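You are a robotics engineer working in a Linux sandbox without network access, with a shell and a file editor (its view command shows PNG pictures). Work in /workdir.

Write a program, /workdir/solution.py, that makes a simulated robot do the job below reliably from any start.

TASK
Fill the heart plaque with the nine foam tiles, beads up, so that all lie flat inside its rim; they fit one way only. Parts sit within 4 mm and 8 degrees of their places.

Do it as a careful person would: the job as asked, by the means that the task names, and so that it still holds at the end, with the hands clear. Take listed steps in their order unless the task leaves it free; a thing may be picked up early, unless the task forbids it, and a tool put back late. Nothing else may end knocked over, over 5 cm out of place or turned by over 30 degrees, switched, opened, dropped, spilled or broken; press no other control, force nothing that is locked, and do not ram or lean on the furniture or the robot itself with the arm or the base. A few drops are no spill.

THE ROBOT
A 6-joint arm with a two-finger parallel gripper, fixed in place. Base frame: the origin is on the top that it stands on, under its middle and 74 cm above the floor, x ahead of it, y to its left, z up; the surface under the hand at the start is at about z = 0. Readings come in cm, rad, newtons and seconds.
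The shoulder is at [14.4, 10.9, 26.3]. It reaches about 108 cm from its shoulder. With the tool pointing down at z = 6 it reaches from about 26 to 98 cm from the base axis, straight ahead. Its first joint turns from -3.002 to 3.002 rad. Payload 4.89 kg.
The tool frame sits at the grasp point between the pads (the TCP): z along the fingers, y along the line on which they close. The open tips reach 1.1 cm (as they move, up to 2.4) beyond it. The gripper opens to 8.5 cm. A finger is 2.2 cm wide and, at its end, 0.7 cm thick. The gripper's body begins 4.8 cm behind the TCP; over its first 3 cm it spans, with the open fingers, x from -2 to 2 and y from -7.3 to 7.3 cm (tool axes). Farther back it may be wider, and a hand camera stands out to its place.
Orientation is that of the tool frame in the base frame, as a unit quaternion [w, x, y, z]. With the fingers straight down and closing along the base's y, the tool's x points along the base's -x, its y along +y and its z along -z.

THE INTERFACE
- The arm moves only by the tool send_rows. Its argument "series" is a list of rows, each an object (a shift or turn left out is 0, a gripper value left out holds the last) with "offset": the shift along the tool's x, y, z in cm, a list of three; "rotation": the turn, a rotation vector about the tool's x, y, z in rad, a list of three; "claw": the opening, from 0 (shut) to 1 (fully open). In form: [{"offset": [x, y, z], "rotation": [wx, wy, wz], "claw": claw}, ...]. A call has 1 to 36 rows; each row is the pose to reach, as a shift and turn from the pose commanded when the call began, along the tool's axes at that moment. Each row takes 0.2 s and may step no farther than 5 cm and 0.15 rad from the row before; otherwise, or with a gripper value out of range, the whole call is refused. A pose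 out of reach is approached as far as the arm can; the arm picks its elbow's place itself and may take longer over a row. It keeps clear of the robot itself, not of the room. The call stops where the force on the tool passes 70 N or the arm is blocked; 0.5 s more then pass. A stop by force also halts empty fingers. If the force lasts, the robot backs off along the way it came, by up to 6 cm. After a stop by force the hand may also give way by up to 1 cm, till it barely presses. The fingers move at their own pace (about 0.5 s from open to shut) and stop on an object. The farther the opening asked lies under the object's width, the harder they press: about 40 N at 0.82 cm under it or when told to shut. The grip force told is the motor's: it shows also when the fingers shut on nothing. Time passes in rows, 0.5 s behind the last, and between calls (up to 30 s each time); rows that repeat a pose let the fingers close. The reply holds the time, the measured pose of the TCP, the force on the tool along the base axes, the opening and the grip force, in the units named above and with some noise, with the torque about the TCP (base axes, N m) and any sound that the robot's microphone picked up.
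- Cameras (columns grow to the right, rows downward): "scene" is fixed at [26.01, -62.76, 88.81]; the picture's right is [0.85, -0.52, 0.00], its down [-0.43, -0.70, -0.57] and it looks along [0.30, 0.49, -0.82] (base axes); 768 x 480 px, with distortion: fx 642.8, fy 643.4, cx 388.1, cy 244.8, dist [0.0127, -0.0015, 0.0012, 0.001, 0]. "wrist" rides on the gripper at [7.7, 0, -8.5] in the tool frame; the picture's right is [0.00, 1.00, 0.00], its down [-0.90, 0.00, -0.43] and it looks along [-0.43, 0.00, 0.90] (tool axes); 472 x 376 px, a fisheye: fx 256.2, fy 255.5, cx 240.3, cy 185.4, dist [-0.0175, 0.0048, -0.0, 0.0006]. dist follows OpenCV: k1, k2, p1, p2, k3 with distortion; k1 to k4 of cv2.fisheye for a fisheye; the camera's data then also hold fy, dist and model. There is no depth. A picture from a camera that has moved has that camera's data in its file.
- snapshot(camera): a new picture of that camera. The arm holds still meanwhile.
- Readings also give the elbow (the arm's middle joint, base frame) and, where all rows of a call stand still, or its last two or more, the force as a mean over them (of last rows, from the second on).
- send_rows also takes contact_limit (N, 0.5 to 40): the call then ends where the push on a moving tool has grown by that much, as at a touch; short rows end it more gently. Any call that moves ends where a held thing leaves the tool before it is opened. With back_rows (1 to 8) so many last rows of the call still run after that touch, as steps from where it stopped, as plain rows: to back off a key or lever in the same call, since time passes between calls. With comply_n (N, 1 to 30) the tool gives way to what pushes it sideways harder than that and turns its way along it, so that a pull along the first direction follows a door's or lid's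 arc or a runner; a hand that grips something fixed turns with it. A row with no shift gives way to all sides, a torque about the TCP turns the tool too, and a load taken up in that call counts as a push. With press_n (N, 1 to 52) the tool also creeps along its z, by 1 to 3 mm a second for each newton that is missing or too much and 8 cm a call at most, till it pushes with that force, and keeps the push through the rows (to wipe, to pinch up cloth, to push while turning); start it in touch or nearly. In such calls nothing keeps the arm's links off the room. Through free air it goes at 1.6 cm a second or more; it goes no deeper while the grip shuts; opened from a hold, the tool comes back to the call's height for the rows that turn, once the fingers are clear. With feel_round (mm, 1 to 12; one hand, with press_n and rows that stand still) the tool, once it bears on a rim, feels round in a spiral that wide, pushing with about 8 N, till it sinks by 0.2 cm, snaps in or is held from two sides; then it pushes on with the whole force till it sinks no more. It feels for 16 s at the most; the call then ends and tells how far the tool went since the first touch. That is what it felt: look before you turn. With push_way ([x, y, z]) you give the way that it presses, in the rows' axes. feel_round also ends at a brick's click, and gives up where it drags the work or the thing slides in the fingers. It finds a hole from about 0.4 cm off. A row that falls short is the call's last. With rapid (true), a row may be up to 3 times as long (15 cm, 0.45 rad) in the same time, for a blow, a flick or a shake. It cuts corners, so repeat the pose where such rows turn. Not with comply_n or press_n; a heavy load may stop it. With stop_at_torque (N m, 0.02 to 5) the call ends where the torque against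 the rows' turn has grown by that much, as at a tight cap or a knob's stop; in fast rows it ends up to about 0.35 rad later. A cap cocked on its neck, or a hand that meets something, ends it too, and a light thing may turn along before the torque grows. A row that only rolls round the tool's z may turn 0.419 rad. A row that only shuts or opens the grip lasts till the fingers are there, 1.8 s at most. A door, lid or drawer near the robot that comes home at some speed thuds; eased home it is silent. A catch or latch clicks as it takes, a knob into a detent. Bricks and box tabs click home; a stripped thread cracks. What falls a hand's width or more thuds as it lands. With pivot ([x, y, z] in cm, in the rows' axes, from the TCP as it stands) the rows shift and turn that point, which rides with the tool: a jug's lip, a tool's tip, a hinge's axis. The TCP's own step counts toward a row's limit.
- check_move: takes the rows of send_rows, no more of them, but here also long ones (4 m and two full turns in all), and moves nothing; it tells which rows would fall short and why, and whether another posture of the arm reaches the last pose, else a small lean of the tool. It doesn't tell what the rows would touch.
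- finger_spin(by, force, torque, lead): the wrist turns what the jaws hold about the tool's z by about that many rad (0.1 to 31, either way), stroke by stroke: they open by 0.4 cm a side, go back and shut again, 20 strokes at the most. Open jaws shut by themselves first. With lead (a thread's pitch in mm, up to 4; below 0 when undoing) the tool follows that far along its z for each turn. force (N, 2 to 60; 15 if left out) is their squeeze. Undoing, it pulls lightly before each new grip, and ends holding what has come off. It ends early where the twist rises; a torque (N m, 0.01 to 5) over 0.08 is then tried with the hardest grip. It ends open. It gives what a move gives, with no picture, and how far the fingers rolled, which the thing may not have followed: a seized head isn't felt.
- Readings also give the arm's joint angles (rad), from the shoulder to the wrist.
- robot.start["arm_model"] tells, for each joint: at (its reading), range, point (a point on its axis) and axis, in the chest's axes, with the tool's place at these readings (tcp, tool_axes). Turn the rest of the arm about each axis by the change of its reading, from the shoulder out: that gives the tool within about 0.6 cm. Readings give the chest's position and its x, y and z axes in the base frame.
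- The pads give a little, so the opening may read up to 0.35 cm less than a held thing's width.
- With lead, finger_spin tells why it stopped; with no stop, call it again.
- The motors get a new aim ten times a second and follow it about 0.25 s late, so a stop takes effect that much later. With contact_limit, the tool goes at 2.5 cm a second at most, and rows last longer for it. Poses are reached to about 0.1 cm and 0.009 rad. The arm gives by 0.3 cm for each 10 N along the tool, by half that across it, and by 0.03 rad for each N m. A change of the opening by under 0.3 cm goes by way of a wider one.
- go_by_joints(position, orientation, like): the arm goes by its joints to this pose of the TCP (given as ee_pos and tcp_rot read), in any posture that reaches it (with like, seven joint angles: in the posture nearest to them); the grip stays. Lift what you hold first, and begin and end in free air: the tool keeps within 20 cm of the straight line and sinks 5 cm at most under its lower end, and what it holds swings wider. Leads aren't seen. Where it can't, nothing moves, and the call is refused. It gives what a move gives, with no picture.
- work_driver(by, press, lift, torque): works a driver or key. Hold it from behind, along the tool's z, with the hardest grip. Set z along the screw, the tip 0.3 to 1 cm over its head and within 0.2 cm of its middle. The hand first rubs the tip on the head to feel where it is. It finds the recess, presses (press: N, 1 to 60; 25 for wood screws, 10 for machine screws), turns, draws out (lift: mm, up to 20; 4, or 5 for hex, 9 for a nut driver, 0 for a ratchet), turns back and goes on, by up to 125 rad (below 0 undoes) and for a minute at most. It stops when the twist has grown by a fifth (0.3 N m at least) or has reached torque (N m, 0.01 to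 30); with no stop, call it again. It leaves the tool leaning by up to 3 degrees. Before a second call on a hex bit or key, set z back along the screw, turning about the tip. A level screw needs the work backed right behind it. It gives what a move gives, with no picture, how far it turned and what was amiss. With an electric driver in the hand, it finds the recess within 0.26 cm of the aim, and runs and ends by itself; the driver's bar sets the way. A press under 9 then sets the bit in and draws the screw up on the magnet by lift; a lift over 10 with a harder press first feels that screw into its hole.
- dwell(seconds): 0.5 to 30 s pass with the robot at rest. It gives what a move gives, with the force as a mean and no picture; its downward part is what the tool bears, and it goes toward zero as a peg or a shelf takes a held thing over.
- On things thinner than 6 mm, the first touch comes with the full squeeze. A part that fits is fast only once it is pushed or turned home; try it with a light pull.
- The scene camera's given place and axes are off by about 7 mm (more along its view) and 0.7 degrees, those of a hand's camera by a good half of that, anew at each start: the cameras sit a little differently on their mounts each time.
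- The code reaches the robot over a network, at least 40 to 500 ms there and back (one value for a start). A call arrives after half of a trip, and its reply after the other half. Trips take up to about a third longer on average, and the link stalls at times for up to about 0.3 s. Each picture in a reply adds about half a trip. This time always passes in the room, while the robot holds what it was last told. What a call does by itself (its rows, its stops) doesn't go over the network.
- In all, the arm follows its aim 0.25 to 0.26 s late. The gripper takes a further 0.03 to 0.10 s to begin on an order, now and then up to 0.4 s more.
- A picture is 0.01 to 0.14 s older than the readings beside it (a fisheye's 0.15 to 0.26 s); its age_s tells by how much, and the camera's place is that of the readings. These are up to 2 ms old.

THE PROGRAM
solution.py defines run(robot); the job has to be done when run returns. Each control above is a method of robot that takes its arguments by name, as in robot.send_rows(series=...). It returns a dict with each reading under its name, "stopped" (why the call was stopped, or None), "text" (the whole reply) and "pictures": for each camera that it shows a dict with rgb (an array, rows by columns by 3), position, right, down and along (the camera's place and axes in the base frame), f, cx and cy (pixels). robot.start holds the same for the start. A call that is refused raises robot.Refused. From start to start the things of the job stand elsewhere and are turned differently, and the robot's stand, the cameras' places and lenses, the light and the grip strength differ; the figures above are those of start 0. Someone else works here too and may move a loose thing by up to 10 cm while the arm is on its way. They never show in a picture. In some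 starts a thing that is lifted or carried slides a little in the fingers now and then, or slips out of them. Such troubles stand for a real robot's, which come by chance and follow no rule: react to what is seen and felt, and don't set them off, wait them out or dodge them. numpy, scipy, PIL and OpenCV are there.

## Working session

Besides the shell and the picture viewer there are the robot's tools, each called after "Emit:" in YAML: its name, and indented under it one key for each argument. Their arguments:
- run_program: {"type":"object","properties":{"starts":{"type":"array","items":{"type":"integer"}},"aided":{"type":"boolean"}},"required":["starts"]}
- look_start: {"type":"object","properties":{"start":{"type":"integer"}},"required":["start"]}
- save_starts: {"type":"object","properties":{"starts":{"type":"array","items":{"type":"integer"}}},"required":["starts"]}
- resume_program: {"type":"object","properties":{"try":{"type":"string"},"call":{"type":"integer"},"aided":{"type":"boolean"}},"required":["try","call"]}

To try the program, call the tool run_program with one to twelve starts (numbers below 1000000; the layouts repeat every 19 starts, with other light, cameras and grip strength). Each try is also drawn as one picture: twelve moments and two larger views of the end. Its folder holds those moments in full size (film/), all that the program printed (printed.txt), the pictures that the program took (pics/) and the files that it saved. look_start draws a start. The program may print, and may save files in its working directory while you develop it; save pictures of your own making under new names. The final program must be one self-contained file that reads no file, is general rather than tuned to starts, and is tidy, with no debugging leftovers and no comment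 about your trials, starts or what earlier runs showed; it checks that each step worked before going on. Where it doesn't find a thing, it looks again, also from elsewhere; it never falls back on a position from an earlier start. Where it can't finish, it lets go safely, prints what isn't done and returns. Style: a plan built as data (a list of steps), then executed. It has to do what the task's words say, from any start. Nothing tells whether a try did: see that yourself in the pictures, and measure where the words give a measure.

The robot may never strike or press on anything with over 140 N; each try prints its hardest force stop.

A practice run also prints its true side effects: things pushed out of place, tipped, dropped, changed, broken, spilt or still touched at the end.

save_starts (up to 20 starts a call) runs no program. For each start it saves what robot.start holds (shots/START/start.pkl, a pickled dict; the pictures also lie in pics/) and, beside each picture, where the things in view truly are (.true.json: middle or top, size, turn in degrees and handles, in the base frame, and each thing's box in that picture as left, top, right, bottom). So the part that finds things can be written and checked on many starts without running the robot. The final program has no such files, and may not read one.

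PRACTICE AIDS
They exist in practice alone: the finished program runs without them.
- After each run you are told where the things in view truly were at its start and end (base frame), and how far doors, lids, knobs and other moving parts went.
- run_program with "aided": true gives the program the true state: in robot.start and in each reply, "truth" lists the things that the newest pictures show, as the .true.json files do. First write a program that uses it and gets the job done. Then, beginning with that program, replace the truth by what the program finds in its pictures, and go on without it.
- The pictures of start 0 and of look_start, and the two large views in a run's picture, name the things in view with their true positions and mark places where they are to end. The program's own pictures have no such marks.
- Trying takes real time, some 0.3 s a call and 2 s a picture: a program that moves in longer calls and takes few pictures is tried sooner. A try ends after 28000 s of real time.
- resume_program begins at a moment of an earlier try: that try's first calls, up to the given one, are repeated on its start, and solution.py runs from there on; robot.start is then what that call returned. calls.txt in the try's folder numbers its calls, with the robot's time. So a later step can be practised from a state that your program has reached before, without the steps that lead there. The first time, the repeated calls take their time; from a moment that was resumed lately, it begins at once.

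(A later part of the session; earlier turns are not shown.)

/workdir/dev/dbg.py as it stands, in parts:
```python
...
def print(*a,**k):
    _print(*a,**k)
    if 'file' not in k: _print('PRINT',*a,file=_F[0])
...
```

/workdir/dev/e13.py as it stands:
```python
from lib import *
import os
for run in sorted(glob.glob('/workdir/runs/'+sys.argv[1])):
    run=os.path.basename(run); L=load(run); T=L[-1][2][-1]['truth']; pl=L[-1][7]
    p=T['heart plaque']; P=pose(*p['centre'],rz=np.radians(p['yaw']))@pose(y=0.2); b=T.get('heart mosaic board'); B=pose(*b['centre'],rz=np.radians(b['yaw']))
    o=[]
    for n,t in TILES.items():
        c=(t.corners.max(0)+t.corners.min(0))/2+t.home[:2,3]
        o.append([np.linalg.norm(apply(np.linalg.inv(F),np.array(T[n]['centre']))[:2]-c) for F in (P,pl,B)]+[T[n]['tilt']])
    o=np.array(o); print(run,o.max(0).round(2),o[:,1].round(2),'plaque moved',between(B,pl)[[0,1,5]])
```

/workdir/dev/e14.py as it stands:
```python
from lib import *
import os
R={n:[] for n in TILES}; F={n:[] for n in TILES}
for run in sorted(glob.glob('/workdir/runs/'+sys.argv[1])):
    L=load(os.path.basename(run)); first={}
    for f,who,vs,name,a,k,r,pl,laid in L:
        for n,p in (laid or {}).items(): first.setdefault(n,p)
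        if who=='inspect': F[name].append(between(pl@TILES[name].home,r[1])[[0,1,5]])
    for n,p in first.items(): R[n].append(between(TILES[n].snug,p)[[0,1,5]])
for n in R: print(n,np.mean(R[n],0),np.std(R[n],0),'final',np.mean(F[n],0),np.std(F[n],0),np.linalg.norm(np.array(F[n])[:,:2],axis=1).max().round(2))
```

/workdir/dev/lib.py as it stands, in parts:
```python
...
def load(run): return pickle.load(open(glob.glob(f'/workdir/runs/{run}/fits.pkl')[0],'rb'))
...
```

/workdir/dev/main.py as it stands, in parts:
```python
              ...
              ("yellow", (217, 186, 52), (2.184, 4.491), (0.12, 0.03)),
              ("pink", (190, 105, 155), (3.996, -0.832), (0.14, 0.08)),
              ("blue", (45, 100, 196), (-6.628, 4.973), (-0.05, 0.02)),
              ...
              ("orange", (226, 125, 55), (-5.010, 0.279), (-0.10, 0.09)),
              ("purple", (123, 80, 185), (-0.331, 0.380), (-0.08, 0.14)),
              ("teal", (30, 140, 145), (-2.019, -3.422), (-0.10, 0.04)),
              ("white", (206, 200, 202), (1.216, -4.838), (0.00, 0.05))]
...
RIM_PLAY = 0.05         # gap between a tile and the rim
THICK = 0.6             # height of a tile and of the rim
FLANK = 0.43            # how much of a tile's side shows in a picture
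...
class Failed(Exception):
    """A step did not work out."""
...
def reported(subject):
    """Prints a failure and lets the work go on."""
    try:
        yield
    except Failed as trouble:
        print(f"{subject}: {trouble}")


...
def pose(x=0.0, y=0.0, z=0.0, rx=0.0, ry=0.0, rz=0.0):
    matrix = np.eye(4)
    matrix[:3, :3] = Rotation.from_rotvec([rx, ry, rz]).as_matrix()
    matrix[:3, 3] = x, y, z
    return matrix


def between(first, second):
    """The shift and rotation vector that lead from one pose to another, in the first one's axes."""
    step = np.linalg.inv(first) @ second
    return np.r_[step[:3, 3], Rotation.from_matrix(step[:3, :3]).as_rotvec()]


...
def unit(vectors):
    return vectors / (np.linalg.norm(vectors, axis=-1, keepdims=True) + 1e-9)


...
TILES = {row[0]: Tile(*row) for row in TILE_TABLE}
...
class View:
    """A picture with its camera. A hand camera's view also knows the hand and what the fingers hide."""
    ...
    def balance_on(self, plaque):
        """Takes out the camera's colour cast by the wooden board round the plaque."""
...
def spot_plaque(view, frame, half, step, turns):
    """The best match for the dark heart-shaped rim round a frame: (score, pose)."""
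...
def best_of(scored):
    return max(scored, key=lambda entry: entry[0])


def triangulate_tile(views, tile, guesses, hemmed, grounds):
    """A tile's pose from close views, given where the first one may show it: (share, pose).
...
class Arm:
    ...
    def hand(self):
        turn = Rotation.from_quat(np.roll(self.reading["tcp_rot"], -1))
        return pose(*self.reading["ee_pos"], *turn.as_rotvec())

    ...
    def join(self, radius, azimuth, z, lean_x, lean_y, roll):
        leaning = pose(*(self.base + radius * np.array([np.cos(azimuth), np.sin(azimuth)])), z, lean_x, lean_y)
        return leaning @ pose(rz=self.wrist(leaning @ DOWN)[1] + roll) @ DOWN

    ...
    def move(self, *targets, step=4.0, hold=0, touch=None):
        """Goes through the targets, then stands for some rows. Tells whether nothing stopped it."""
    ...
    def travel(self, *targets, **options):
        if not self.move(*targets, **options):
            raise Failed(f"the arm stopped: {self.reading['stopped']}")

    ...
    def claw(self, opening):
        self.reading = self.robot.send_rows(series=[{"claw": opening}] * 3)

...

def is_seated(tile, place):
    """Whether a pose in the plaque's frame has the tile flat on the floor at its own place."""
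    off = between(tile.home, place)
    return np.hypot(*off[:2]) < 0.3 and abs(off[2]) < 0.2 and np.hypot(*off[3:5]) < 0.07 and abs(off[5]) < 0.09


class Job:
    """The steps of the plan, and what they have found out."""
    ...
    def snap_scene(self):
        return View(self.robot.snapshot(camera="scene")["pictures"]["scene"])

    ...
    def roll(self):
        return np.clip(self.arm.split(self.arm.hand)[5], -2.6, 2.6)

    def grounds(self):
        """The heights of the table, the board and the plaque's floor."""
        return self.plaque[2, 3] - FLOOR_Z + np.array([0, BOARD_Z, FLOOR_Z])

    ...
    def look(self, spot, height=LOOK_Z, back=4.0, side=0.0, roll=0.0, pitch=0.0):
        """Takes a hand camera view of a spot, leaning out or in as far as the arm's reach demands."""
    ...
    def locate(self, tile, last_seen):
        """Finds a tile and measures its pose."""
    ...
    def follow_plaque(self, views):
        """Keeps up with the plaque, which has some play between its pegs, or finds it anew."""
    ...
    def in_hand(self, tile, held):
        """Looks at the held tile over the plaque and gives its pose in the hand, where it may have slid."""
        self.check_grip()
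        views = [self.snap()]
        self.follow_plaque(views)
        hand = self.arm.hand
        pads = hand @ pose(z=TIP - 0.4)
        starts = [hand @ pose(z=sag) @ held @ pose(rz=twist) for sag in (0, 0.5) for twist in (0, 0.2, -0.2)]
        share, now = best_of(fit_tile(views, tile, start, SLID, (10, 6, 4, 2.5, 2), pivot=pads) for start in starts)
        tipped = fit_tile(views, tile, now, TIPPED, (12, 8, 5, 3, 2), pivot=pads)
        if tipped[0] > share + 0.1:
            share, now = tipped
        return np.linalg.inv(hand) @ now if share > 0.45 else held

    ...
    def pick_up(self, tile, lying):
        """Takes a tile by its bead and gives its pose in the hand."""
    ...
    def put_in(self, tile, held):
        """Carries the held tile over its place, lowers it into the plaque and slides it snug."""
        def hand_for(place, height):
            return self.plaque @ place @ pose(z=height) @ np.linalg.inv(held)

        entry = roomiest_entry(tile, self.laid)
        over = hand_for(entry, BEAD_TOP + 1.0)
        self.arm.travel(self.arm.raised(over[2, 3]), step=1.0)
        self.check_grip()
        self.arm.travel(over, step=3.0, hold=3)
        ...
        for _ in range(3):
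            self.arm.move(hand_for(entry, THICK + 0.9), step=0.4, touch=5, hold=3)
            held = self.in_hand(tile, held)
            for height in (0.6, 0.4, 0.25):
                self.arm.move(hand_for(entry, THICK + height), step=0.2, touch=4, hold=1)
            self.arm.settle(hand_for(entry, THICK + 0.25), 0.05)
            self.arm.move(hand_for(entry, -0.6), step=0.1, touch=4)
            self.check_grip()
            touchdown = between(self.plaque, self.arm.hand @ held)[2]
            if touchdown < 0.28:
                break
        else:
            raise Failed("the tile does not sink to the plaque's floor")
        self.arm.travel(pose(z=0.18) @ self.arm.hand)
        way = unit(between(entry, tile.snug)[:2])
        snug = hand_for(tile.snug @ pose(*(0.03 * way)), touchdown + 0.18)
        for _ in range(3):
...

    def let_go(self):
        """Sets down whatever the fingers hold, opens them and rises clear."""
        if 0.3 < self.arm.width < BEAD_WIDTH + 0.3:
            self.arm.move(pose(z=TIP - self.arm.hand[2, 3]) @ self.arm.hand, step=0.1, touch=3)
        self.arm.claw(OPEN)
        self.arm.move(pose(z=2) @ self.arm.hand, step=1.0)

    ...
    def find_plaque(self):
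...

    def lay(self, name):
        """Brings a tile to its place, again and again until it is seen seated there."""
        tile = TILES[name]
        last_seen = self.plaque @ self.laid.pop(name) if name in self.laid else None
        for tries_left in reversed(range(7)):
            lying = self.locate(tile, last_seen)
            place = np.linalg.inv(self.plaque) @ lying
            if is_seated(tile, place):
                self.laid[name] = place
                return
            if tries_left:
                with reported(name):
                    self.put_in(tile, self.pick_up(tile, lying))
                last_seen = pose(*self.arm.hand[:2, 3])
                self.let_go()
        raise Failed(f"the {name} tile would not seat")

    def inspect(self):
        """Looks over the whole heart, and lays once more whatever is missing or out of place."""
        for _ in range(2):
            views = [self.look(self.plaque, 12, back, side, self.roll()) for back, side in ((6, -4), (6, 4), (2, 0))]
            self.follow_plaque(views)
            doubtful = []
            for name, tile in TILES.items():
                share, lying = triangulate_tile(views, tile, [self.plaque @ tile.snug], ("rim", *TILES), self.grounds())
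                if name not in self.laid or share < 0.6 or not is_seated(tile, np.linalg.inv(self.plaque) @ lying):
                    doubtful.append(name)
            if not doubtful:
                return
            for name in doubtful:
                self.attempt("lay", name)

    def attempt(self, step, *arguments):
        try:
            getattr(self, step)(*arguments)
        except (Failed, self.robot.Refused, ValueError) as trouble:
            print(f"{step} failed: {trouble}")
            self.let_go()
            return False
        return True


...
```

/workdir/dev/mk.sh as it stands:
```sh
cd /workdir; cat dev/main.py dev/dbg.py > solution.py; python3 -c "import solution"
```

```bash
cd /workdir/dev && cp main.py old3.py && python3 - <<'E'
s=open('main.py').read()
def rep(a,b):
    global s
    assert s.count(a)==1,(s.count(a),a)
    s=s.replace(a,b)
def between_(a,b,new):
    global s
    i=s.index(a); j=s.index(b,i)
    s=s[:i]+new+s[j:]
rep("(3.996, -0.832), (0.14, 0.08))","(3.996, -0.832), (0.12, 0.06))")
rep("(-0.331, 0.380), (-0.08, 0.14))","(-0.331, 0.380), (-0.06, 0.11))")
rep("(-2.019, -3.422), (-0.10, 0.04))","(-2.019, -3.422), (-0.06, 0.02))")
rep("if tipped[0] > share + 0.1:","if tipped[0] > share + 0.22:")
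rep('''def is_seated(tile, place):
    """Whether a pose in the plaque's frame has the tile flat on the floor at its own place."""
    off = between(tile.home, place)
    return np.hypot(*off[:2]) < 0.3 and''','''def is_seated(tile, place, within):
    """Whether a pose in the plaque's frame has the tile flat on the floor, this near to its own place."""
    off = between(tile.home, place)
    return np.hypot(*off[:2]) < within and''')
rep('''THICK = 0.6 ''','''NEAT, PASSABLE = 0.24, 0.32     # how far off its place a tile may be seen, at first and after some tries
THICK = 0.6 ''')
rep('''        """Carries the held tile over its place, lowers it into the plaque and slides it snug."""''',
    '''        """Carries the held tile over its place, lowers it to the plaque's floor and gives its pose in the hand."""''')
between_("            touchdown = between(","    def let_go",'''            if between(self.plaque, self.arm.hand @ held)[2] < 0.28:
                return held
        raise Failed("the tile does not sink to the plaque's floor")

    def slide(self, held, goal):
        """Eases the held tile off the plaque's floor and slides it to a pose, or until it touches."""
        self.arm.travel(pose(z=0.18) @ self.arm.hand)
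        off = between(goal, self.arm.hand @ held)
        way = -unit(off[:2])
        for _ in range(3):
            free = self.arm.move(goal @ pose(*(0.03 * way), off[2]) @ np.linalg.inv(held), step=0.12, touch=5, hold=1)
            if between(self.arm.hand @ held, goal)[:2] @ way < (0.02 if free else 0.12):
                break

''')
between_("    def lay(self","    def attempt",'''    def lay(self, name):
        """Brings a tile to its place, again and again until it is seen seated there."""
        tile = TILES[name]
        last_seen = self.plaque @ self.laid.pop(name) if name in self.laid else None
        goal = tile.snug if len(self.laid) < len(TILES) - 1 else tile.home
        for tries_left in reversed(range(8)):
            lying = self.locate(tile, last_seen)
            place = np.linalg.inv(self.plaque) @ lying
            if is_seated(tile, place, NEAT if tries_left > 4 else PASSABLE):
                self.laid[name] = place
                return
            if tries_left:
                with reported(name):
                    held = self.pick_up(tile, lying)
                    if not is_seated(tile, place, within=1.0):
                        held = self.put_in(tile, held)
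                    self.slide(held, self.plaque @ goal)
                last_seen = pose(*self.arm.hand[:2, 3])
                self.let_go()
        raise Failed(f"the {name} tile would not seat")

    def inspect(self):
        """Looks over the whole heart, and lays once more whatever is missing or out of place."""
        for within in (NEAT, PASSABLE, PASSABLE):
            views = [self.look(self.plaque, 12, back, side, self.roll()) for back, side in ((6, -4), (6, 4), (2, 0))]
            self.follow_plaque(views)
            doubtful = []
            for name, tile in TILES.items():
                share, lying = triangulate_tile(views, tile, [self.plaque @ tile.snug], ("rim", *TILES), self.grounds())
                place = np.linalg.inv(self.plaque) @ lying
                if name not in self.laid or share < 0.6 or not is_seated(tile, place, within):
                    doubtful.append(name)
            if not doubtful:
                return
            for name in doubtful:
                self.attempt("lay", name)

''')
open('main.py','w').write(s)
E
sh mk.sh; awk 'length>120{print FILENAME":"FNR": "length}' main.py
cat >> ../solution.py <<'E'
_insp=Job.inspect
def _insp2(s):
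    global NEAT
    NEAT=0.11
    _insp(s)
Job.inspect=_insp2
E
```

```text
(no output)
```

Emit:
run_program:
  starts: [118,122,131]
  aided: true

```text
start 118: the program ran to its end; ended at 637 s after 552 calls; force stops 0; side effects: none; picture: runs/012_start118/film.png
truly, at the start (base frame, cm): foam tile middle [30.6, 72.3, 1.8], turned 138.0 degrees; foam tile middle [-10.5, 38.9, 1.8], turned -44.0 degrees; foam tile middle [38.8, 79.0, 1.8], turned -153.0 degrees; foam tile middle [-5.5, 56.0, 1.5], turned 4.0 degrees; foam tile middle [47.7, 72.9, 1.8], turned -83.0 degrees; foam tile middle [-0.7, 33.7, 1.8], turned -84.0 degrees; foam tile middle [24.4, 40.4, 1.8], turned -152.0 degrees; foam tile middle [39.2, 66.1, 1.8], turned 55.0 degrees; foam tile middle [9.7, 69.0, 1.7], turned 119.0 degrees
truly, at the end (base frame, cm): foam tile middle [12.5, 55.4, 2.7], turned 45.0 degrees; foam tile middle [16.1, 58.8, 2.7], turned 45.0 degrees; foam tile middle [9.7, 52.6, 2.7], turned 44.0 degrees; foam tile middle [19.3, 60.9, 2.7], turned 45.0 degrees; foam tile middle [13.6, 49.9, 2.7], turned 44.0 degrees; foam tile middle [17.1, 53.9, 2.7], turned 44.0 degrees; foam tile middle [21.2, 56.2, 2.7], turned 45.0 degrees; foam tile middle [18.6, 49.5, 2.7], turned 45.0 degrees; foam tile middle [22.0, 51.0, 2.7], turned 45.0 degrees; heart plaque middle [17.8, 53.5, 1.6], turned 45.0 degrees; heart mosaic board middle [17.7, 53.7, 0.8], turned 45.0 degrees
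purple: the arm stopped: stopped in row 14: the held thing left the tool; the commanded pose is now the measured one
All nine tiles lie flat in the heart.

start 122: the program ran to its end; ended at 823 s after 552 calls; force stops 0; side effects: none; picture: runs/012_start122/film.png
truly, at the start (base frame, cm): foam tile middle [49.8, 41.9, 1.8], turned -26.0 degrees; foam tile middle [39.2, 15.2, 1.8], turned -45.0 degrees; foam tile middle [68.2, 38.4, 1.8], turned 11.0 degrees; foam tile middle [2.4, 31.3, 1.8], turned 17.0 degrees; foam tile middle [64.7, 16.6, 1.8], turned 68.0 degrees; foam tile middle [13.9, 44.6, 1.8], turned 83.0 degrees; foam tile middle [19.9, 35.4, 1.8], turned 136.0 degrees; foam tile middle [55.8, 25.7, 1.8], turned -88.0 degrees; foam tile middle [50.3, 13.6, 1.6], turned -159.0 degrees; heart plaque middle [35.5, 30.3, 1.6], turned 0.0 degrees; heart mosaic board middle [35.5, 30.5, 0.8], turned 0.0 degrees; white paper pad middle [1.0, 58.5, 1.5], turned -1.0 degrees
truly, at the end (base frame, cm): foam tile middle [33.2, 35.5, 2.7], turned 0.0 degrees; foam tile middle [38.1, 35.2, 2.7], turned 0.0 degrees; foam tile middle [29.1, 35.4, 2.7], turned 0.0 degrees; foam tile middle [41.8, 34.4, 2.7], turned 0.0 degrees; foam tile middle [29.9, 30.9, 2.7], turned 0.0 degrees; foam tile middle [35.3, 31.0, 2.7], turned 0.0 degrees; foam tile middle [39.8, 29.7, 2.7], turned 0.0 degrees; foam tile middle [33.3, 27.0, 2.7], turned 0.0 degrees; foam tile middle [36.8, 25.7, 2.7], turned 0.0 degrees; heart plaque middle [35.5, 30.4, 1.6], turned 0.0 degrees; heart mosaic board middle [35.5, 30.5, 0.8], turned 0.0 degrees
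green: the tile is no longer where it was seen
All nine tiles lie flat in the heart.

start 131: the program ran to its end; ended at 762 s after 478 calls; force stops 0; side effects: none; picture: runs/012_start131/film.png
truly, at the start (base frame, cm): foam tile middle [68.6, 9.8, 1.0], turned -15.0 degrees; foam tile middle [33.1, 45.1, 1.8], turned -90.0 degrees; foam tile middle [41.6, 47.1, 1.7], turned 22.0 degrees; foam tile middle [15.7, 29.4, 1.8], turned 35.0 degrees; foam tile middle [58.2, 10.5, 1.0], turned -33.0 degrees; foam tile middle [46.3, 11.3, 1.0], turned -47.0 degrees; foam tile middle [52.0, 48.2, 1.5], turned -128.0 degrees; foam tile middle [67.0, 44.9, 1.8], turned -32.0 degrees; foam tile middle [75.4, 19.5, 1.8], turned -102.0 degrees; heart plaque middle [45.5, 30.3, 1.6], turned 0.0 degrees; heart mosaic board middle [45.5, 30.5, 0.8], turned 0.0 degrees; white paper pad middle [11.0, 58.5, 1.5], turned -1.0 degrees
truly, at the end (base frame, cm): foam tile middle [43.1, 35.3, 2.7], turned 0.0 degrees; foam tile middle [48.1, 35.2, 2.7], turned 1.0 degrees; foam tile middle [39.0, 35.3, 2.7], turned 0.0 degrees; foam tile middle [51.7, 34.4, 2.7], turned 0.0 degrees; foam tile middle [39.8, 30.8, 2.7], turned 0.0 degrees; foam tile middle [45.2, 31.0, 2.7], turned 1.0 degrees; foam tile middle [49.9, 29.7, 2.7], turned 0.0 degrees; foam tile middle [43.3, 26.9, 2.7], turned 0.0 degrees; foam tile middle [46.6, 25.5, 2.7], turned 0.0 degrees; heart plaque middle [45.4, 30.3, 1.6], turned 0.0 degrees; heart mosaic board middle [45.5, 30.5, 0.8], turned 0.0 degrees
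All nine tiles lie flat in the heart.
```

```bash
cd /workdir/dev; python3 e13.py '012*'; python3 e14.py '012*'; python3 - <<'E'
from lib import *
for run in ('012_start118','012_start122','012_start131'):
    L=load(run); on=False; o=[]
    for f,who,vs,name,a,k,r,pl,laid in L:
        on|=who=='inspect'
        if f=='triangulate_tile' and who=='measure' and (on or name=='purple'): o.append(f"{name}{between(pl@TILES[name].home,r[1])[:3].round(2)}")
    print(run,*o)
E
sed -n 1,75p main.py; sed -n '/^def grip_pose/,$p' main.py
```

```text
012_start118 [0.19 0.13 0.2  0.  ] [0.13 0.04 0.04 0.06 0.08 0.05 0.12 0.06 0.08] plaque moved [-0.093  0.064  0.001]
012_start122 [0.14 0.12 0.22 0.  ] [0.11 0.07 0.07 0.04 0.12 0.11 0.02 0.06 0.12] plaque moved [-0.033  0.097 -0.003]
012_start131 [0.16 0.18 0.22 0.  ] [0.08 0.05 0.11 0.11 0.04 0.18 0.13 0.06 0.11] plaque moved [-0.049  0.002  0.002]
green [ 0.01  -0.009 -0.004] [0.025 0.013 0.012] final [0.038 0.03  0.   ] [0.036 0.033 0.006] 0.1
yellow [0.003 0.032 0.   ] [0.019 0.023 0.003] final [0.062 0.022 0.008] [0.084 0.049 0.011] 0.19
pink [ 0.012  0.01  -0.   ] [0.015 0.038 0.003] final [0.099 0.027 0.001] [0.047 0.057 0.003] 0.19
blue [-0.002  0.003 -0.001] [0.003 0.028 0.008] final [-0.007  0.069 -0.009] [0.012 0.02  0.003] 0.09
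red [-0.022  0.005  0.007] [0.009 0.006 0.004] final [-0.069  0.034  0.   ] [0.025 0.029 0.007] 0.13
orange [ 0.032  0.025 -0.004] [0.028 0.029 0.005] final [-0.026  0.058 -0.005] [0.029 0.065 0.007] 0.13
purple [-0.02   0.04   0.006] [0.069 0.014 0.008] final [-0.032  0.102  0.007] [0.065 0.061 0.01 ] 0.19
teal [-0.063  0.099 -0.009] [0.03  0.029 0.004] final [-0.044  0.051 -0.007] [0.101 0.071 0.008] 0.24
white [ 0.004 -0.084  0.005] [0.063 0.032 0.003] final [ 0.017 -0.062  0.003] [0.06  0.036 0.005] 0.12
012_start118 purple[-26.77  -1.67  -0.9 ] purple[-16.85   0.85  -0.9 ] purple[-0.14  0.13  0.  ] yellow[0.16 0.04 0.  ] yellow[-0.09  0.02  0.  ] pink[ 0.13  0.05 -0.  ] pink[-0.15 -0.03 -0.  ] pink[ 0.04  0.02 -0.  ] orange[-0.03  0.13  0.  ] orange[ 0.04 -0.09  0.  ] purple[-0.05  0.08  0.  ] teal[ 0.02 -0.08 -0.  ]
012_start122 purple[-21.45  13.4   -0.9 ] purple[-0.11  0.16 -0.  ] yellow[0.12 0.07 0.  ] yellow[-0.06 -0.12  0.  ] yellow[-0.01 -0.03  0.  ] pink[0.13 0.04 0.  ] pink[-0.01 -0.03  0.  ] red[-0.08  0.03 -0.  ] purple[-0.17  0.03 -0.  ] purple[ 0.06 -0.   -0.  ] teal[-0.14  0.11 -0.  ] teal[ 0.1 -0.  -0. ]
012_start131 purple[  1.03 -19.64  -1.7 ] purple[ 0.02  0.16 -0.  ] yellow[ 0.1   0.04 -0.  ] yellow[ 0.02  0.   -0.  ] pink[ 0.09  0.04 -0.  ] purple[-0.05  0.09 -0.  ] teal[-0.06  0.11  0.  ] teal[0.05 0.   0.  ]
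"""Fill the heart plaque with its nine foam tiles, each carried by its bead.

Lengths are in cm, angles in rad, and poses are 4 x 4 matrices. The plaque's frame lies on its
floor, with y from the heart's tip to its notch. A tile's frame lies on its underside, below the
bead, and has the plaque's axes once the tile is laid.
"""
from contextlib import contextmanager
from itertools import product

import cv2
import numpy as np
from scipy import ndimage
from scipy.spatial import cKDTree
from scipy.spatial.transform import Rotation

# The tiles in laying order. Each is the part of the heart nearest to its seed. A laid tile is slid
# off its exact place by "snug", which gathers the play of the seams round the tiles still to come.
#              name       colour           seed              snug
TILE_TABLE = [("green", (55, 136, 77), (6.420, 3.387), (0.03, 0.04)),
              ("yellow", (217, 186, 52), (2.184, 4.491), (0.12, 0.03)),
              ("pink", (190, 105, 155), (3.996, -0.832), (0.12, 0.06)),
              ("blue", (45, 100, 196), (-6.628, 4.973), (-0.05, 0.02)),
              ("red", (208, 64, 75), (-2.212, 4.477), (-0.05, 0.06)),
              ("orange", (226, 125, 55), (-5.010, 0.279), (-0.10, 0.09)),
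              ("purple", (123, 80, 185), (-0.331, 0.380), (-0.06, 0.11)),
              ("teal", (30, 140, 145), (-2.019, -3.422), (-0.06, 0.02)),
              ("white", (206, 200, 202), (1.216, -4.838), (0.00, 0.05))]

PLAN = ([("find_plaque",), ("calibrate",)]
        + [("lay", name) for name, *_ in TILE_TABLE]
        + [("inspect",)])

SEAM = 0.11             # gap between two tiles
INSET = 0.537           # from the rim's row of dots to the tiles
RIM_PLAY = 0.05         # gap between a tile and the rim
NEAT, PASSABLE = 0.24, 0.32     # how far off its place a tile may be seen, at first and after some tries
THICK = 0.6             # height of a tile and of the rim
FLANK = 0.43            # how much of a tile's side shows in a picture
BEAD_WIDTH, BEAD_TOP = 1.25, 2.05
BOARD_Z, FLOOR_Z = 0.8, 1.7
DOT_COUNT, DOT_Z = 139, 0.76
WOOD = np.array([200.0, 170.0, 130.0])
WALL_Y = 36.5                       # the wall behind the board, in the plaque's frame
SHELF = np.array([25.5, 20, 4.6])   # the inner upper corner of the shelves on either side

TIP = 2.4               # from the TCP to the ends of the nearly shut fingers
PAD = 1.1               # half a finger's width
OPEN = 0.28             # clears a bead and stays off the beads next to it
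LOOK_Z = 10.5           # lowest TCP height at which the empty hand travels
DOWN = np.diag([-1.0, 1.0, -1.0, 1.0])
HULL = np.array([(x, side * y, z) for side in (-1, 1) for x, y, z in      # camera, knuckles and wrist
                 ((10.5, 2, -8.5), (2, 6.5, -3), (-2, 6.5, -3), (5, 5, -25), (-5, 5, -25))])
LOOKOUTS = ((0, 0, 1.5), (16, 0, 2.6), (-14, 0, 0), (12, -14, 1.5), (-10, -14, -1.5), (0, 14, -1.5))   # x, y, roll

# How far a fit may move a tile, along and about three axes.
LOOSE = (1, 1, 1, 0.2, 0.2, 0.3)
LEVEL = (1, 1, 1e-4, 1e-5, 1e-5, 0.3)
SLID = (0.02, 0.02, 0.4, 0.002, 0.003, 0.2)
TIPPED = (0.4, 0.05, 0.4, 0.05, 0.15, 0.2)
TILTS = ((0, 0), (0.3, 0), (-0.3, 0), (0, 0.3), (0, -0.3))


class Failed(Exception):
    """A step did not work out."""


@contextmanager
def reported(subject):
    """Prints a failure and lets the work go on."""
    try:
        yield
    except Failed as trouble:
        print(f"{subject}: {trouble}")


def grip_pose(turn, lean):
    """The hand's pose in a tile's frame for holding the bead, leaning about the line of closing."""
    aside = 1.1 * lean
    gap = 0.22 + (PAD - abs(aside)) * np.sin(abs(lean)) * 0.9
    return pose(z=THICK + gap, rz=turn) @ DOWN @ pose(ry=lean) @ pose(x=aside, z=-TIP)


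def blindness(tile, turn):
    """How uncertain a held tile's pose is, given the part of its outline that the fingers leave in sight."""
    into_hand = grip_pose(turn, 0)[:2, :2]
    (x, y), (out_x, out_y) = (tile.marks @ into_hand).T, (tile.normals[tile.mark_edge] @ into_hand).T
    shown = (x > 0.9) | (np.abs(y) > 1.9 + (PAD - x) / 3) | ((np.abs(y) < 0.4) & (x < -1.9))
    slopes = np.c_[out_x, out_y, (x * out_y - y * out_x) / 3, ((7.7 - x) * out_x - y * out_y) / 11][shown]
    return np.sqrt(np.trace(np.linalg.inv(slopes.T @ slopes + np.diag([0.01, 30, 0.01, 0.01]))))


def roomiest_entry(tile, laid):
    """The pose near a tile's place that leaves the widest gap to the rim and to the laid tiles."""
    normals = sides(HEART)[1]
    before = np.roll(normals, 1, 0)
    wall = HEART - (INSET - RIM_PLAY) * (normals + before) / (1 + np.sum(normals * before, 1))[:, None]
    blocks = [np.array([HEART[k - 1], HEART[k], wall[k], wall[k - 1]]) for k in range(len(HEART))]
    blocks += [apply(place, at_height(TILES[name].corners, 0.0))[:, :2] for name, place in laid.items()]
    shifts = grid(0.6, 0.6, 0.02)[..., :2].reshape(-1, 2)
    corners, room = tile.corners + tile.snug[:2, 3], 0.25
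    for block in blocks:
        axes = np.vstack([sides(block)[1], -tile.normals]).T
        room = np.minimum(room, np.max((corners @ axes).min(0) - (block @ axes).max(0) + shifts @ axes, 1))
    return pose(*shifts[np.argmax(room - 0.1 * np.linalg.norm(shifts, axis=1))]) @ tile.snug


def is_seated(tile, place, within):
    """Whether a pose in the plaque's frame has the tile flat on the floor, this near to its own place."""
    off = between(tile.home, place)
    return np.hypot(*off[:2]) < within and abs(off[2]) < 0.2 and np.hypot(*off[3:5]) < 0.07 and abs(off[5]) < 0.09


class Job:
    """The steps of the plan, and what they have found out."""

    def __init__(self, robot):
        self.robot, self.arm = robot, Arm(robot)
        pictures = robot.start["pictures"]
        first = View(pictures["wrist"], self.arm.hand, self.arm.width)
        self.mount, self.balance = np.linalg.inv(first.anchor) @ first.eye, np.ones(3)
        self.overviews = [View(pictures["scene"])]
        self.plaque = None
        self.laid = {}                                  # poses in the plaque's frame of the tiles seen seated
        self.turns = {name: [] for name in TILES}       # turns of the grips tried on each tile

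    # Looking

    def snap(self):
        view = View(self.robot.snapshot(camera="wrist")["pictures"]["wrist"], self.arm.hand, self.arm.width)
        view.balance = self.balance
        return view.mounted(self.mount)

    def snap_scene(self):
        return View(self.robot.snapshot(camera="scene")["pictures"]["scene"])

    def room(self, hand):
        """How far the hand's bulk stays from the wall, the shelves and the beads in the plaque."""
        x, y, z = apply(np.linalg.inv(self.plaque) @ hand, HULL).T
        shelves = np.max([SHELF[0] - np.abs(x), SHELF[1] - y, z - SHELF[2]], axis=0)
        return WALL_Y - y.max(), shelves.min(), z.min() - BEAD_TOP

    def roll(self):
        return np.clip(self.arm.split(self.arm.hand)[5], -2.6, 2.6)

    def grounds(self):
        """The heights of the table, the board and the plaque's floor."""
        return self.plaque[2, 3] - FLOOR_Z + np.array([0, BOARD_Z, FLOOR_Z])

    def in_plaque(self, spot):
        return distance(self.plaque, spot) < 10

    def hemming(self, tile, spot):
        """The neighbours towards which a lying tile shows no side. The pale tile's sides vanish in its shadow."""
        if tile.pale:
            return ("rim", *TILES)
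        return ("rim", *self.laid) if self.in_plaque(spot) else ()

    def look(self, spot, height=LOOK_Z, back=4.0, side=0.0, roll=0.0, pitch=0.0):
        """Takes a hand camera view of a spot, leaning out or in as far as the arm's reach demands."""
        radius, azimuth = self.arm.split(spot @ DOWN)[:2]
        for lean in (0, 0.15, -0.15, 0.3, -0.3, 0.45, 0.6):
            over = self.arm.join(radius, azimuth, 0, -lean * np.sin(azimuth), lean * np.cos(azimuth), roll)
            hand = over @ pose(-back, side, -height, ry=pitch)
            hand[2, 3] = height
            if self.plaque is not None:
                hand[:3, 3] -= self.plaque[:3, 1] * max(2 - self.room(hand)[0], 0)
            way = [self.arm.raised(LOOK_Z), hand] if self.arm.hand[2, 3] < LOOK_Z - 1 else [hand]
            if self.arm.wrist(hand)[0] > 28 and self.arm.reaches(*way):
                self.arm.travel(*way, hold=3)
                return self.snap()
        raise Failed("a place to look from is out of reach")

    def in_the_open(self, spot):
        """Whether a spot is off the shelves and the robot's own foot."""
        x, y = between(self.plaque, spot)[:2]
        return (abs(x) < SHELF[0] - 2 or y < SHELF[1] - 2.5) and np.linalg.norm(spot[:2, 3] - self.arm.base) > 12

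    def hints(self, tile, visited):
        """Where the overviews suggest that a tile lies, the likeliest first; a visit in vain counts against a spot."""
        board, rated = self.plaque @ pose(z=BOARD_Z - FLOOR_Z), []
        for view in self.overviews:
            for score, spot in spot_tile(view, tile, board, (48, 34), 0.16, 12):
                share = fit_tile([view], tile, spot, (1, 1, 0.01, 0.2, 0.2, 0.3), (4, 3, 2), ("rim", *TILES))[0]
                doubts = sum(distance(spot, old) < 5 for old in visited) + (not self.in_the_open(spot))
                rated.append((score * share ** 2 * 0.4 ** doubts, spot))
        spots = []
        for rating, spot in sorted(rated, key=lambda entry: -entry[0]):
            if rating > 0.15 and all(distance(spot, other) > 5 for other in spots):
                spots.append(spot)
        return spots[:2]

    def measure(self, tile, spot, roll):
        """A tile's pose from close views round a spot, or None if it is not there."""
        for _ in range(3):
            views = [self.look(spot, back=6.0, side=3.5, roll=roll)]
            level = pose(*spot[:2, 3], self.grounds()[2 if self.in_plaque(spot) else 1])
            score, spot = max(spot_tile(views[0], tile, level, (14, 14), 0.1, 3),
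                              key=lambda entry: entry[0] - 0.015 * distance(level, entry[1]))
            if score < 0.25:
                return None
            if distance(level, spot) < 4:
                break
        views += [self.look(spot, back=back, side=side, roll=roll) for back, side in ((6.0, -3.5), (1.0, 0.0))]
        guesses = [spot]
        if self.in_plaque(spot):
            self.follow_plaque(views)
            self.follow_tiles(views, ("rim", tile.name, *self.laid))
            guesses.append(self.plaque @ tile.snug)
        share, lying = triangulate_tile(views, tile, guesses, self.hemming(tile, spot), self.grounds())
        return lying if share > (0.72 if tile.pale else 0.6) else None

    def leads(self, tile, last_seen):
        """Yields spots to try for a tile, each with a roll of the hand, looking round anew when they run out."""
        visited = []
        if last_seen is not None:
            yield last_seen, self.roll()
        for lookout in (None,) * (last_seen is None) + 2 * LOOKOUTS:
            if lookout:
                x, y, roll = lookout
                with reported(tile.name):
                    view = self.look(self.plaque @ pose(x, y), height=24, roll=roll)
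                    self.overviews = [self.snap_scene().balance_on(self.plaque), view]
            for spot in self.hints(tile, visited):
                yield spot, np.clip(1.2 * sum(distance(spot, old) < 5 for old in visited), 0, 2.4)
                visited.append(spot)

    def locate(self, tile, last_seen):
        """Finds a tile and measures its pose."""
        for spot, roll in self.leads(tile, last_seen):
            with reported(tile.name):
                lying = self.measure(tile, spot, roll)
                if lying is not None:
                    return lying
        raise Failed(f"the {tile.name} tile is nowhere to be seen with its bead up")

    def follow_plaque(self, views):
        """Keeps up with the plaque, which has some play between its pegs, or finds it anew."""
        freedom = [1e-6] * 6 + [0.2, 0.2, 1e-6, 1e-6, 1e-6, 0.02]
        _, plaque, dots = fit_rim(views, self.mount, self.plaque, freedom, (6, 3))
        if dots <= 25:
            guess = spot_plaque(views[0], self.plaque, 22, 0.15, np.arange(-0.6, 0.6, 0.03))[1]
            _, plaque, dots = fit_rim(views, self.mount, guess, freedom, (12, 6, 3))
        if dots > 25:
            self.plaque = plaque

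    def follow_tiles(self, views, hemmed):
        """Keeps up with the laid tiles, which their neighbours nudge."""
        for name, place in self.laid.items():
            share, now = fit_tile(views, TILES[name], self.plaque @ place, LEVEL, (4, 2.5, 2), hemmed)
            if share > 0.6:
                self.laid[name] = np.linalg.inv(self.plaque) @ now

    def in_hand(self, tile, held):
        """Looks at the held tile over the plaque and gives its pose in the hand, where it may have slid."""
        self.check_grip()
        views = [self.snap()]
        self.follow_plaque(views)
        hand = self.arm.hand
        pads = hand @ pose(z=TIP - 0.4)
        starts = [hand @ pose(z=sag) @ held @ pose(rz=twist) for sag in (0, 0.5) for twist in (0, 0.2, -0.2)]
        share, now = best_of(fit_tile(views, tile, start, SLID, (10, 6, 4, 2.5, 2), pivot=pads) for start in starts)
        tipped = fit_tile(views, tile, now, TIPPED, (12, 8, 5, 3, 2), pivot=pads)
        if tipped[0] > share + 0.22:
            share, now = tipped
        return np.linalg.inv(hand) @ now if share > 0.45 else held

    # Handling

    def check_grip(self):
        if not BEAD_WIDTH - 0.45 < self.arm.width < BEAD_WIDTH + 0.3:
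            raise Failed(f"the fingers do not hold the bead (opening {self.arm.width} cm)")

    def choose_grip(self, tile, lying):
        """The grip, in reach and with room, that leans least, shows the held tile best and is yet untried."""
        options = []
        for turn in np.arange(0, 6.28, np.pi / 12):
            cost = blindness(tile, turn) + 0.2 * sum(abs(wrap(turn - old)) < 0.4 for old in self.turns[tile.name])
            for lean in (0, 0.15, -0.15, 0.3, -0.3, 0.42, -0.42, 0.54, -0.54):
                grip = grip_pose(turn, lean)
                ends = lying @ grip, self.plaque @ tile.home @ grip
                rolls = np.array([self.arm.split(end)[5] for end in ends])
                if np.abs(rolls).max() < 2.7 and 28.5 < self.arm.wrist(ends[0])[0] < 91:
                    options.append((cost + 4 * abs(lean) + 0.02 * np.ptp(rolls), turn, grip, *ends))
        for _, turn, grip, taking, laying in sorted(options, key=lambda option: option[0]):
            above = pose(z=LOOK_Z - taking[2, 3]) @ taking
            way = self.arm.path([above, taking, pose(z=3) @ taking, pose(z=3) @ laying], 4, 0.3)
            if all(min(self.room(hand)) > 0.5 for hand in way[1:]) and self.arm.reaches(above, pose(z=-0.3) @ taking):
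                self.turns[tile.name].append(turn)
                return grip
        raise Failed("no grip on the bead is in reach")

    def pick_up(self, tile, lying):
        """Takes a tile by its bead and gives its pose in the hand."""
        grip = self.choose_grip(tile, lying)
        ready = lying @ pose(z=BEAD_TOP - THICK + 0.4) @ grip
        self.arm.travel(pose(z=LOOK_Z - ready[2, 3]) @ ready, hold=1)
        if not self.arm.move(ready, step=0.5, touch=8, hold=2):
            raise Failed("the hand met something on its way down")
        self.arm.settle(ready, 0.12)
        share, now = fit_tile([self.snap()], tile, lying, (0.3, 0.3, 0.05, 0.02, 0.02, 0.1),
                              hemmed=self.hemming(tile, lying))
        if share < 0.35 or distance(lying, now) > 0.35:
            raise Failed("the tile is no longer where it was seen")
        if not self.arm.move(lying @ grip, step=0.25, touch=5, hold=1):
            if between(lying @ grip, self.arm.hand)[2] < -0.5:
                raise Failed("the fingers met something above the tile")
            self.arm.travel(pose(z=0.15) @ self.arm.hand)
        self.arm.claw(0.0)
        self.check_grip()
        held = np.linalg.inv(self.arm.hand) @ lying
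        return pose(y=-held[1, 3], z=-0.08) @ held       # the pads centre the bead and draw it up a little

    def put_in(self, tile, held):
        """Carries the held tile over its place, lowers it to the plaque's floor and gives its pose in the hand."""
        def hand_for(place, height):
            return self.plaque @ place @ pose(z=height) @ np.linalg.inv(held)

        entry = roomiest_entry(tile, self.laid)
        over = hand_for(entry, BEAD_TOP + 1.0)
        self.arm.travel(self.arm.raised(over[2, 3]), step=1.0)
        self.check_grip()
        self.arm.travel(over, step=3.0, hold=3)
        held = self.in_hand(tile, held)
        for _ in range(3):
            self.arm.move(hand_for(entry, THICK + 0.9), step=0.4, touch=5, hold=3)
            held = self.in_hand(tile, held)
            for height in (0.6, 0.4, 0.25):
                self.arm.move(hand_for(entry, THICK + height), step=0.2, touch=4, hold=1)
            self.arm.settle(hand_for(entry, THICK + 0.25), 0.05)
            self.arm.move(hand_for(entry, -0.6), step=0.1, touch=4)
            self.check_grip()
            if between(self.plaque, self.arm.hand @ held)[2] < 0.28:
                return held
        raise Failed("the tile does not sink to the plaque's floor")

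    def slide(self, held, goal):
        """Eases the held tile off the plaque's floor and slides it to a pose, or until it touches."""
        self.arm.travel(pose(z=0.18) @ self.arm.hand)
        off = between(goal, self.arm.hand @ held)
        way = -unit(off[:2])
        for _ in range(3):
            free = self.arm.move(goal @ pose(*(0.03 * way), off[2]) @ np.linalg.inv(held), step=0.12, touch=5, hold=1)
            if between(self.arm.hand @ held, goal)[:2] @ way < (0.02 if free else 0.12):
                break

    def let_go(self):
        """Sets down whatever the fingers hold, opens them and rises clear."""
        if 0.3 < self.arm.width < BEAD_WIDTH + 0.3:
            self.arm.move(pose(z=TIP - self.arm.hand[2, 3]) @ self.arm.hand, step=0.1, touch=3)
        self.arm.claw(OPEN)
        self.arm.move(pose(z=2) @ self.arm.hand, step=1.0)

    # Steps of the plan

    def find_plaque(self):
        self.arm.claw(OPEN)
        views = self.overviews
        for azimuth in (0.0, 0.8, -0.8, 1.5, -1.5, None):
            score, spot = best_of(spot_plaque(view, pose(*self.arm.base, FLOOR_Z), 95, 0.3, np.arange(0, 6.28, 0.08))
                                  for view in views)
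            if score > 0.35:
                view = self.look(spot, height=26)
                score, plaque = spot_plaque(view, spot, 22, 0.15, np.arange(0, 6.28, 0.03))
                if score > 0.4:
                    self.plaque, self.balance = plaque, view.balance_on(plaque).balance
                    self.overviews = [self.overviews[0].balance_on(plaque), view]
                    return
            if azimuth is not None:
                views = [self.look(self.arm.join(55, azimuth, 0, 0, 0, 0) @ DOWN, height=32), self.snap_scene()]
        raise Failed("the heart plaque is nowhere to be seen")

    def calibrate(self):
        """Feels the height of the plaque's floor, then fits the camera's mount to the dots on the rim."""
        radius, azimuth, floor = self.arm.split(self.plaque @ DOWN)[:3]
        on_floor = self.arm.join(radius, azimuth, floor + TIP, 0, 0, -2.0)
        self.arm.travel(pose(z=3) @ on_floor)
        if self.arm.move(pose(z=0.6) @ on_floor, step=0.4, touch=4):
            if self.arm.move(pose(z=-2) @ on_floor, step=0.1, touch=4):
                raise Failed("the plaque's floor cannot be felt")
        self.plaque[2, 3] = self.arm.hand[2, 3] - TIP
        for _ in range(2):
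            views = [self.look(self.plaque, 8.5, back, side, roll, pitch) for back, side, roll, pitch in
                     ((3, 3, -2.0, 0), (2, -3, -0.7, 0.2), (3, 3, 0.7, 0), (2, -3, 2.0, 0.2))]
            guess = spot_plaque(views[0], self.plaque, 16, 0.15, np.arange(-0.3, 0.3, 0.02))[1]
            freedom = (0.6, 0.6, 1, 0.02, 0.02, 0.02, 1, 1, 1e-3, 1e-4, 1e-4, 0.1)
            mount, plaque, dots = fit_rim(views, self.mount, guess, freedom, (16, 8, 4, 2))
            if dots > 50:
                self.mount, self.plaque = mount, plaque
                self.overviews[-1].mounted(mount)
                return
        raise Failed("the dots on the rim do not match the heart")

    def lay(self, name):
        """Brings a tile to its place, again and again until it is seen seated there."""
        tile = TILES[name]
        last_seen = self.plaque @ self.laid.pop(name) if name in self.laid else None
        goal = tile.snug if len(self.laid) < len(TILES) - 1 else tile.home
        for tries_left in reversed(range(8)):
            lying = self.locate(tile, last_seen)
            place = np.linalg.inv(self.plaque) @ lying
            if is_seated(tile, place, NEAT if tries_left > 4 else PASSABLE):
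                self.laid[name] = place
                return
            if tries_left:
                with reported(name):
                    held = self.pick_up(tile, lying)
                    if not is_seated(tile, place, within=1.0):
                        held = self.put_in(tile, held)
                    self.slide(held, self.plaque @ goal)
                last_seen = pose(*self.arm.hand[:2, 3])
                self.let_go()
        raise Failed(f"the {name} tile would not seat")

    def inspect(self):
        """Looks over the whole heart, and lays once more whatever is missing or out of place."""
        for within in (NEAT, PASSABLE, PASSABLE):
            views = [self.look(self.plaque, 12, back, side, self.roll()) for back, side in ((6, -4), (6, 4), (2, 0))]
            self.follow_plaque(views)
            doubtful = []
            for name, tile in TILES.items():
                share, lying = triangulate_tile(views, tile, [self.plaque @ tile.snug], ("rim", *TILES), self.grounds())
                place = np.linalg.inv(self.plaque) @ lying
                if name not in self.laid or share < 0.6 or not is_seated(tile, place, within):
                    doubtful.append(name)
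            if not doubtful:
                return
            for name in doubtful:
                self.attempt("lay", name)

    def attempt(self, step, *arguments):
        try:
            getattr(self, step)(*arguments)
        except (Failed, self.robot.Refused, ValueError) as trouble:
            print(f"{step} failed: {trouble}")
            self.let_go()
            return False
        return True


def run(robot):
    job = Job(robot)
    for step, *arguments in PLAN:
        if not job.attempt(step, *arguments) and step != "lay":
            break
    job.arm.move(job.arm.raised(25))
    missing = [name for name in TILES if name not in job.laid]
    print(f"Not done: no seated tile in {', '.join(missing)}." if missing else "All nine tiles lie flat in the heart.")
```

```bash
cd /workdir/dev && python3 - <<'E'
s=open('main.py').read()
def rep(a,b):
    global s
    assert s.count(a)==1,(s.count(a),a)
    s=s.replace(a,b)
def between_(a,b,new):
    global s
    i=s.index(a); j=s.index(b,i)
    s=s[:i]+new+s[j:]
between_("SEAM = 0.11","class Failed",'''# The parts and the bench.
SEAM = 0.11                         # gap between two tiles
INSET = 0.537                       # from the rim's row of dots to the tiles
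RIM_PLAY = 0.05                     # gap between a tile and the rim
THICK = 0.6                         # height of a tile and of the rim
FLANK = 0.43                        # how much of a tile's side shows in a picture
BEAD_WIDTH, BEAD_TOP = 1.25, 2.05
BOARD_Z, FLOOR_Z = 0.8, 1.7         # the board's top and the plaque's floor, above the table
DOT_COUNT, DOT_Z = 139, 0.76        # the bright dots on the rim
WOOD = np.array([200.0, 170.0, 130.0])
WALL_Y = 36.5                       # the wall behind the board, in the plaque's frame
SHELF = (25.5, 20.0, 4.6)           # the inner upper corner of the shelves on either side
NEAT, PASSABLE = 0.22, 0.32         # how far off its place a tile may be, at first and after some tries

# The hand.
TIP = 2.4                           # from the TCP to the ends of the nearly shut fingers
PAD = 1.1                           # half a finger's width
OPEN = 0.28                         # clears a bead and stays off the beads next to it
LOOK_Z = 10.5                       # lowest TCP height at which the empty hand travels
DOWN = np.diag([-1.0, 1.0, -1.0, 1.0])
HULL = np.array([(x, side * y, z) for side in (-1, 1) for x, y, z in        # camera, knuckles and wrist
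                 ((10.5, 2, -8.5), (2, 6.5, -3), (-2, 6.5, -3), (5, 5, -25), (-5, 5, -25))])

# Where the hand looks round for a tile from: x and y in the plaque's frame, and its roll.
LOOKOUTS = ((0, 0, 1.5), (18, 0, 2.6), (-14, 0, 0), (12, -14, 1.5), (-10, -14, -1.5), (0, 14, -1.5), (-24, 6, 0))

# How far a fit may move a tile, along and about three axes, and the tilts that it starts from.
LOOSE = (1, 1, 1, 0.2, 0.2, 0.3)
LEVEL = (1, 1, 1e-4, 1e-5, 1e-5, 0.3)
SLID = (0.02, 0.02, 0.4, 0.002, 0.003, 0.2)
TIPPED = (0.4, 0.05, 0.4, 0.05, 0.15, 0.2)
TILTS = ((0, 0), (0.3, 0), (-0.3, 0), (0, 0.3), (0, -0.3))


''')
rep('''            free = self.arm.move(goal @ pose(*(0.03 * way), off[2]) @ np.linalg.inv(held), step=0.12, touch=5, hold=1)
            if between(self.arm.hand @ held, goal)[:2] @ way < (0.02 if free else 0.12):''',
'''            free = self.arm.move(goal @ pose(z=off[2]) @ np.linalg.inv(held), step=0.12, touch=5, hold=1)
            if between(self.arm.hand @ held, goal)[:2] @ way < (0.03 if free else 0.12):''')
between_("    def find_plaque","    def calibrate",'''    def find_plaque(self):
        """Spots the plaque in the scene, or by looking round, and confirms it from above."""
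        self.arm.claw(OPEN)
        views = self.overviews
        for azimuth in (None, 0.0, 0.8, -0.8, 1.5, -1.5):
            with reported("plaque"):
                if azimuth is not None:
                    lookout = self.arm.join(42, azimuth, 0, 0, 0, 0) @ DOWN
                    views = [self.look(lookout, height=32, back=0, roll=1.5), self.snap_scene()]
                table = pose(*self.arm.base, FLOOR_Z)
                score, spot = best_of(spot_plaque(view, table, 95, 0.3, np.arange(0, 6.28, 0.08)) for view in views)
                if score < 0.35:
                    continue
                view = self.look(spot, height=26)
                score, plaque = spot_plaque(view, spot, 22, 0.15, np.arange(0, 6.28, 0.03))
                if score > 0.4:
                    self.plaque, self.balance = plaque, view.balance_on(plaque).balance
                    self.overviews = [self.overviews[0].balance_on(plaque), view]
                    return
        raise Failed("the heart plaque is nowhere to be seen")

''')
rep('''    def attempt(self, step, *arguments):
''','''    def attempt(self, step, *arguments):
        """Runs a step and tells whether it worked. After a failure, the hand ends empty and clear."""
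''')
rep('''def run(robot):
''','''def run(robot):
    """Works through the plan. A tile that fails is left for the inspection; any other failure ends the job."""
''')
rep('''    print(f"Not done: no seated tile in {', '.join(missing)}." if missing else "All nine tiles lie flat in the heart.")''',
'''    if missing:
        print(f"Not done: these tiles are not seated in the heart: {', '.join(missing)}.")
    else:
        print("All nine tiles lie flat in the heart.")''')
open('main.py','w').write(s)
E
sh mk.sh; awk 'length>120{print FILENAME":"FNR": "length}' main.py
cat >> ../solution.py <<'E'
_vi2=View.__init__
def _blank(s,p,hand=None,width=0.0):
    _vi2(s,p,hand,width)
    if hand is None: s.rgb[:]=100
View.__init__=_blank
def _only_locate(s,name):
    s.overviews=[]; n=_N[0]
    print(name,s.locate(TILES[name],None)[:2,3].round(1),_N[0]-n,'calls')
Job.lay=_only_locate
PLAN=PLAN[:-1]
E
```

```text
(no output)
```

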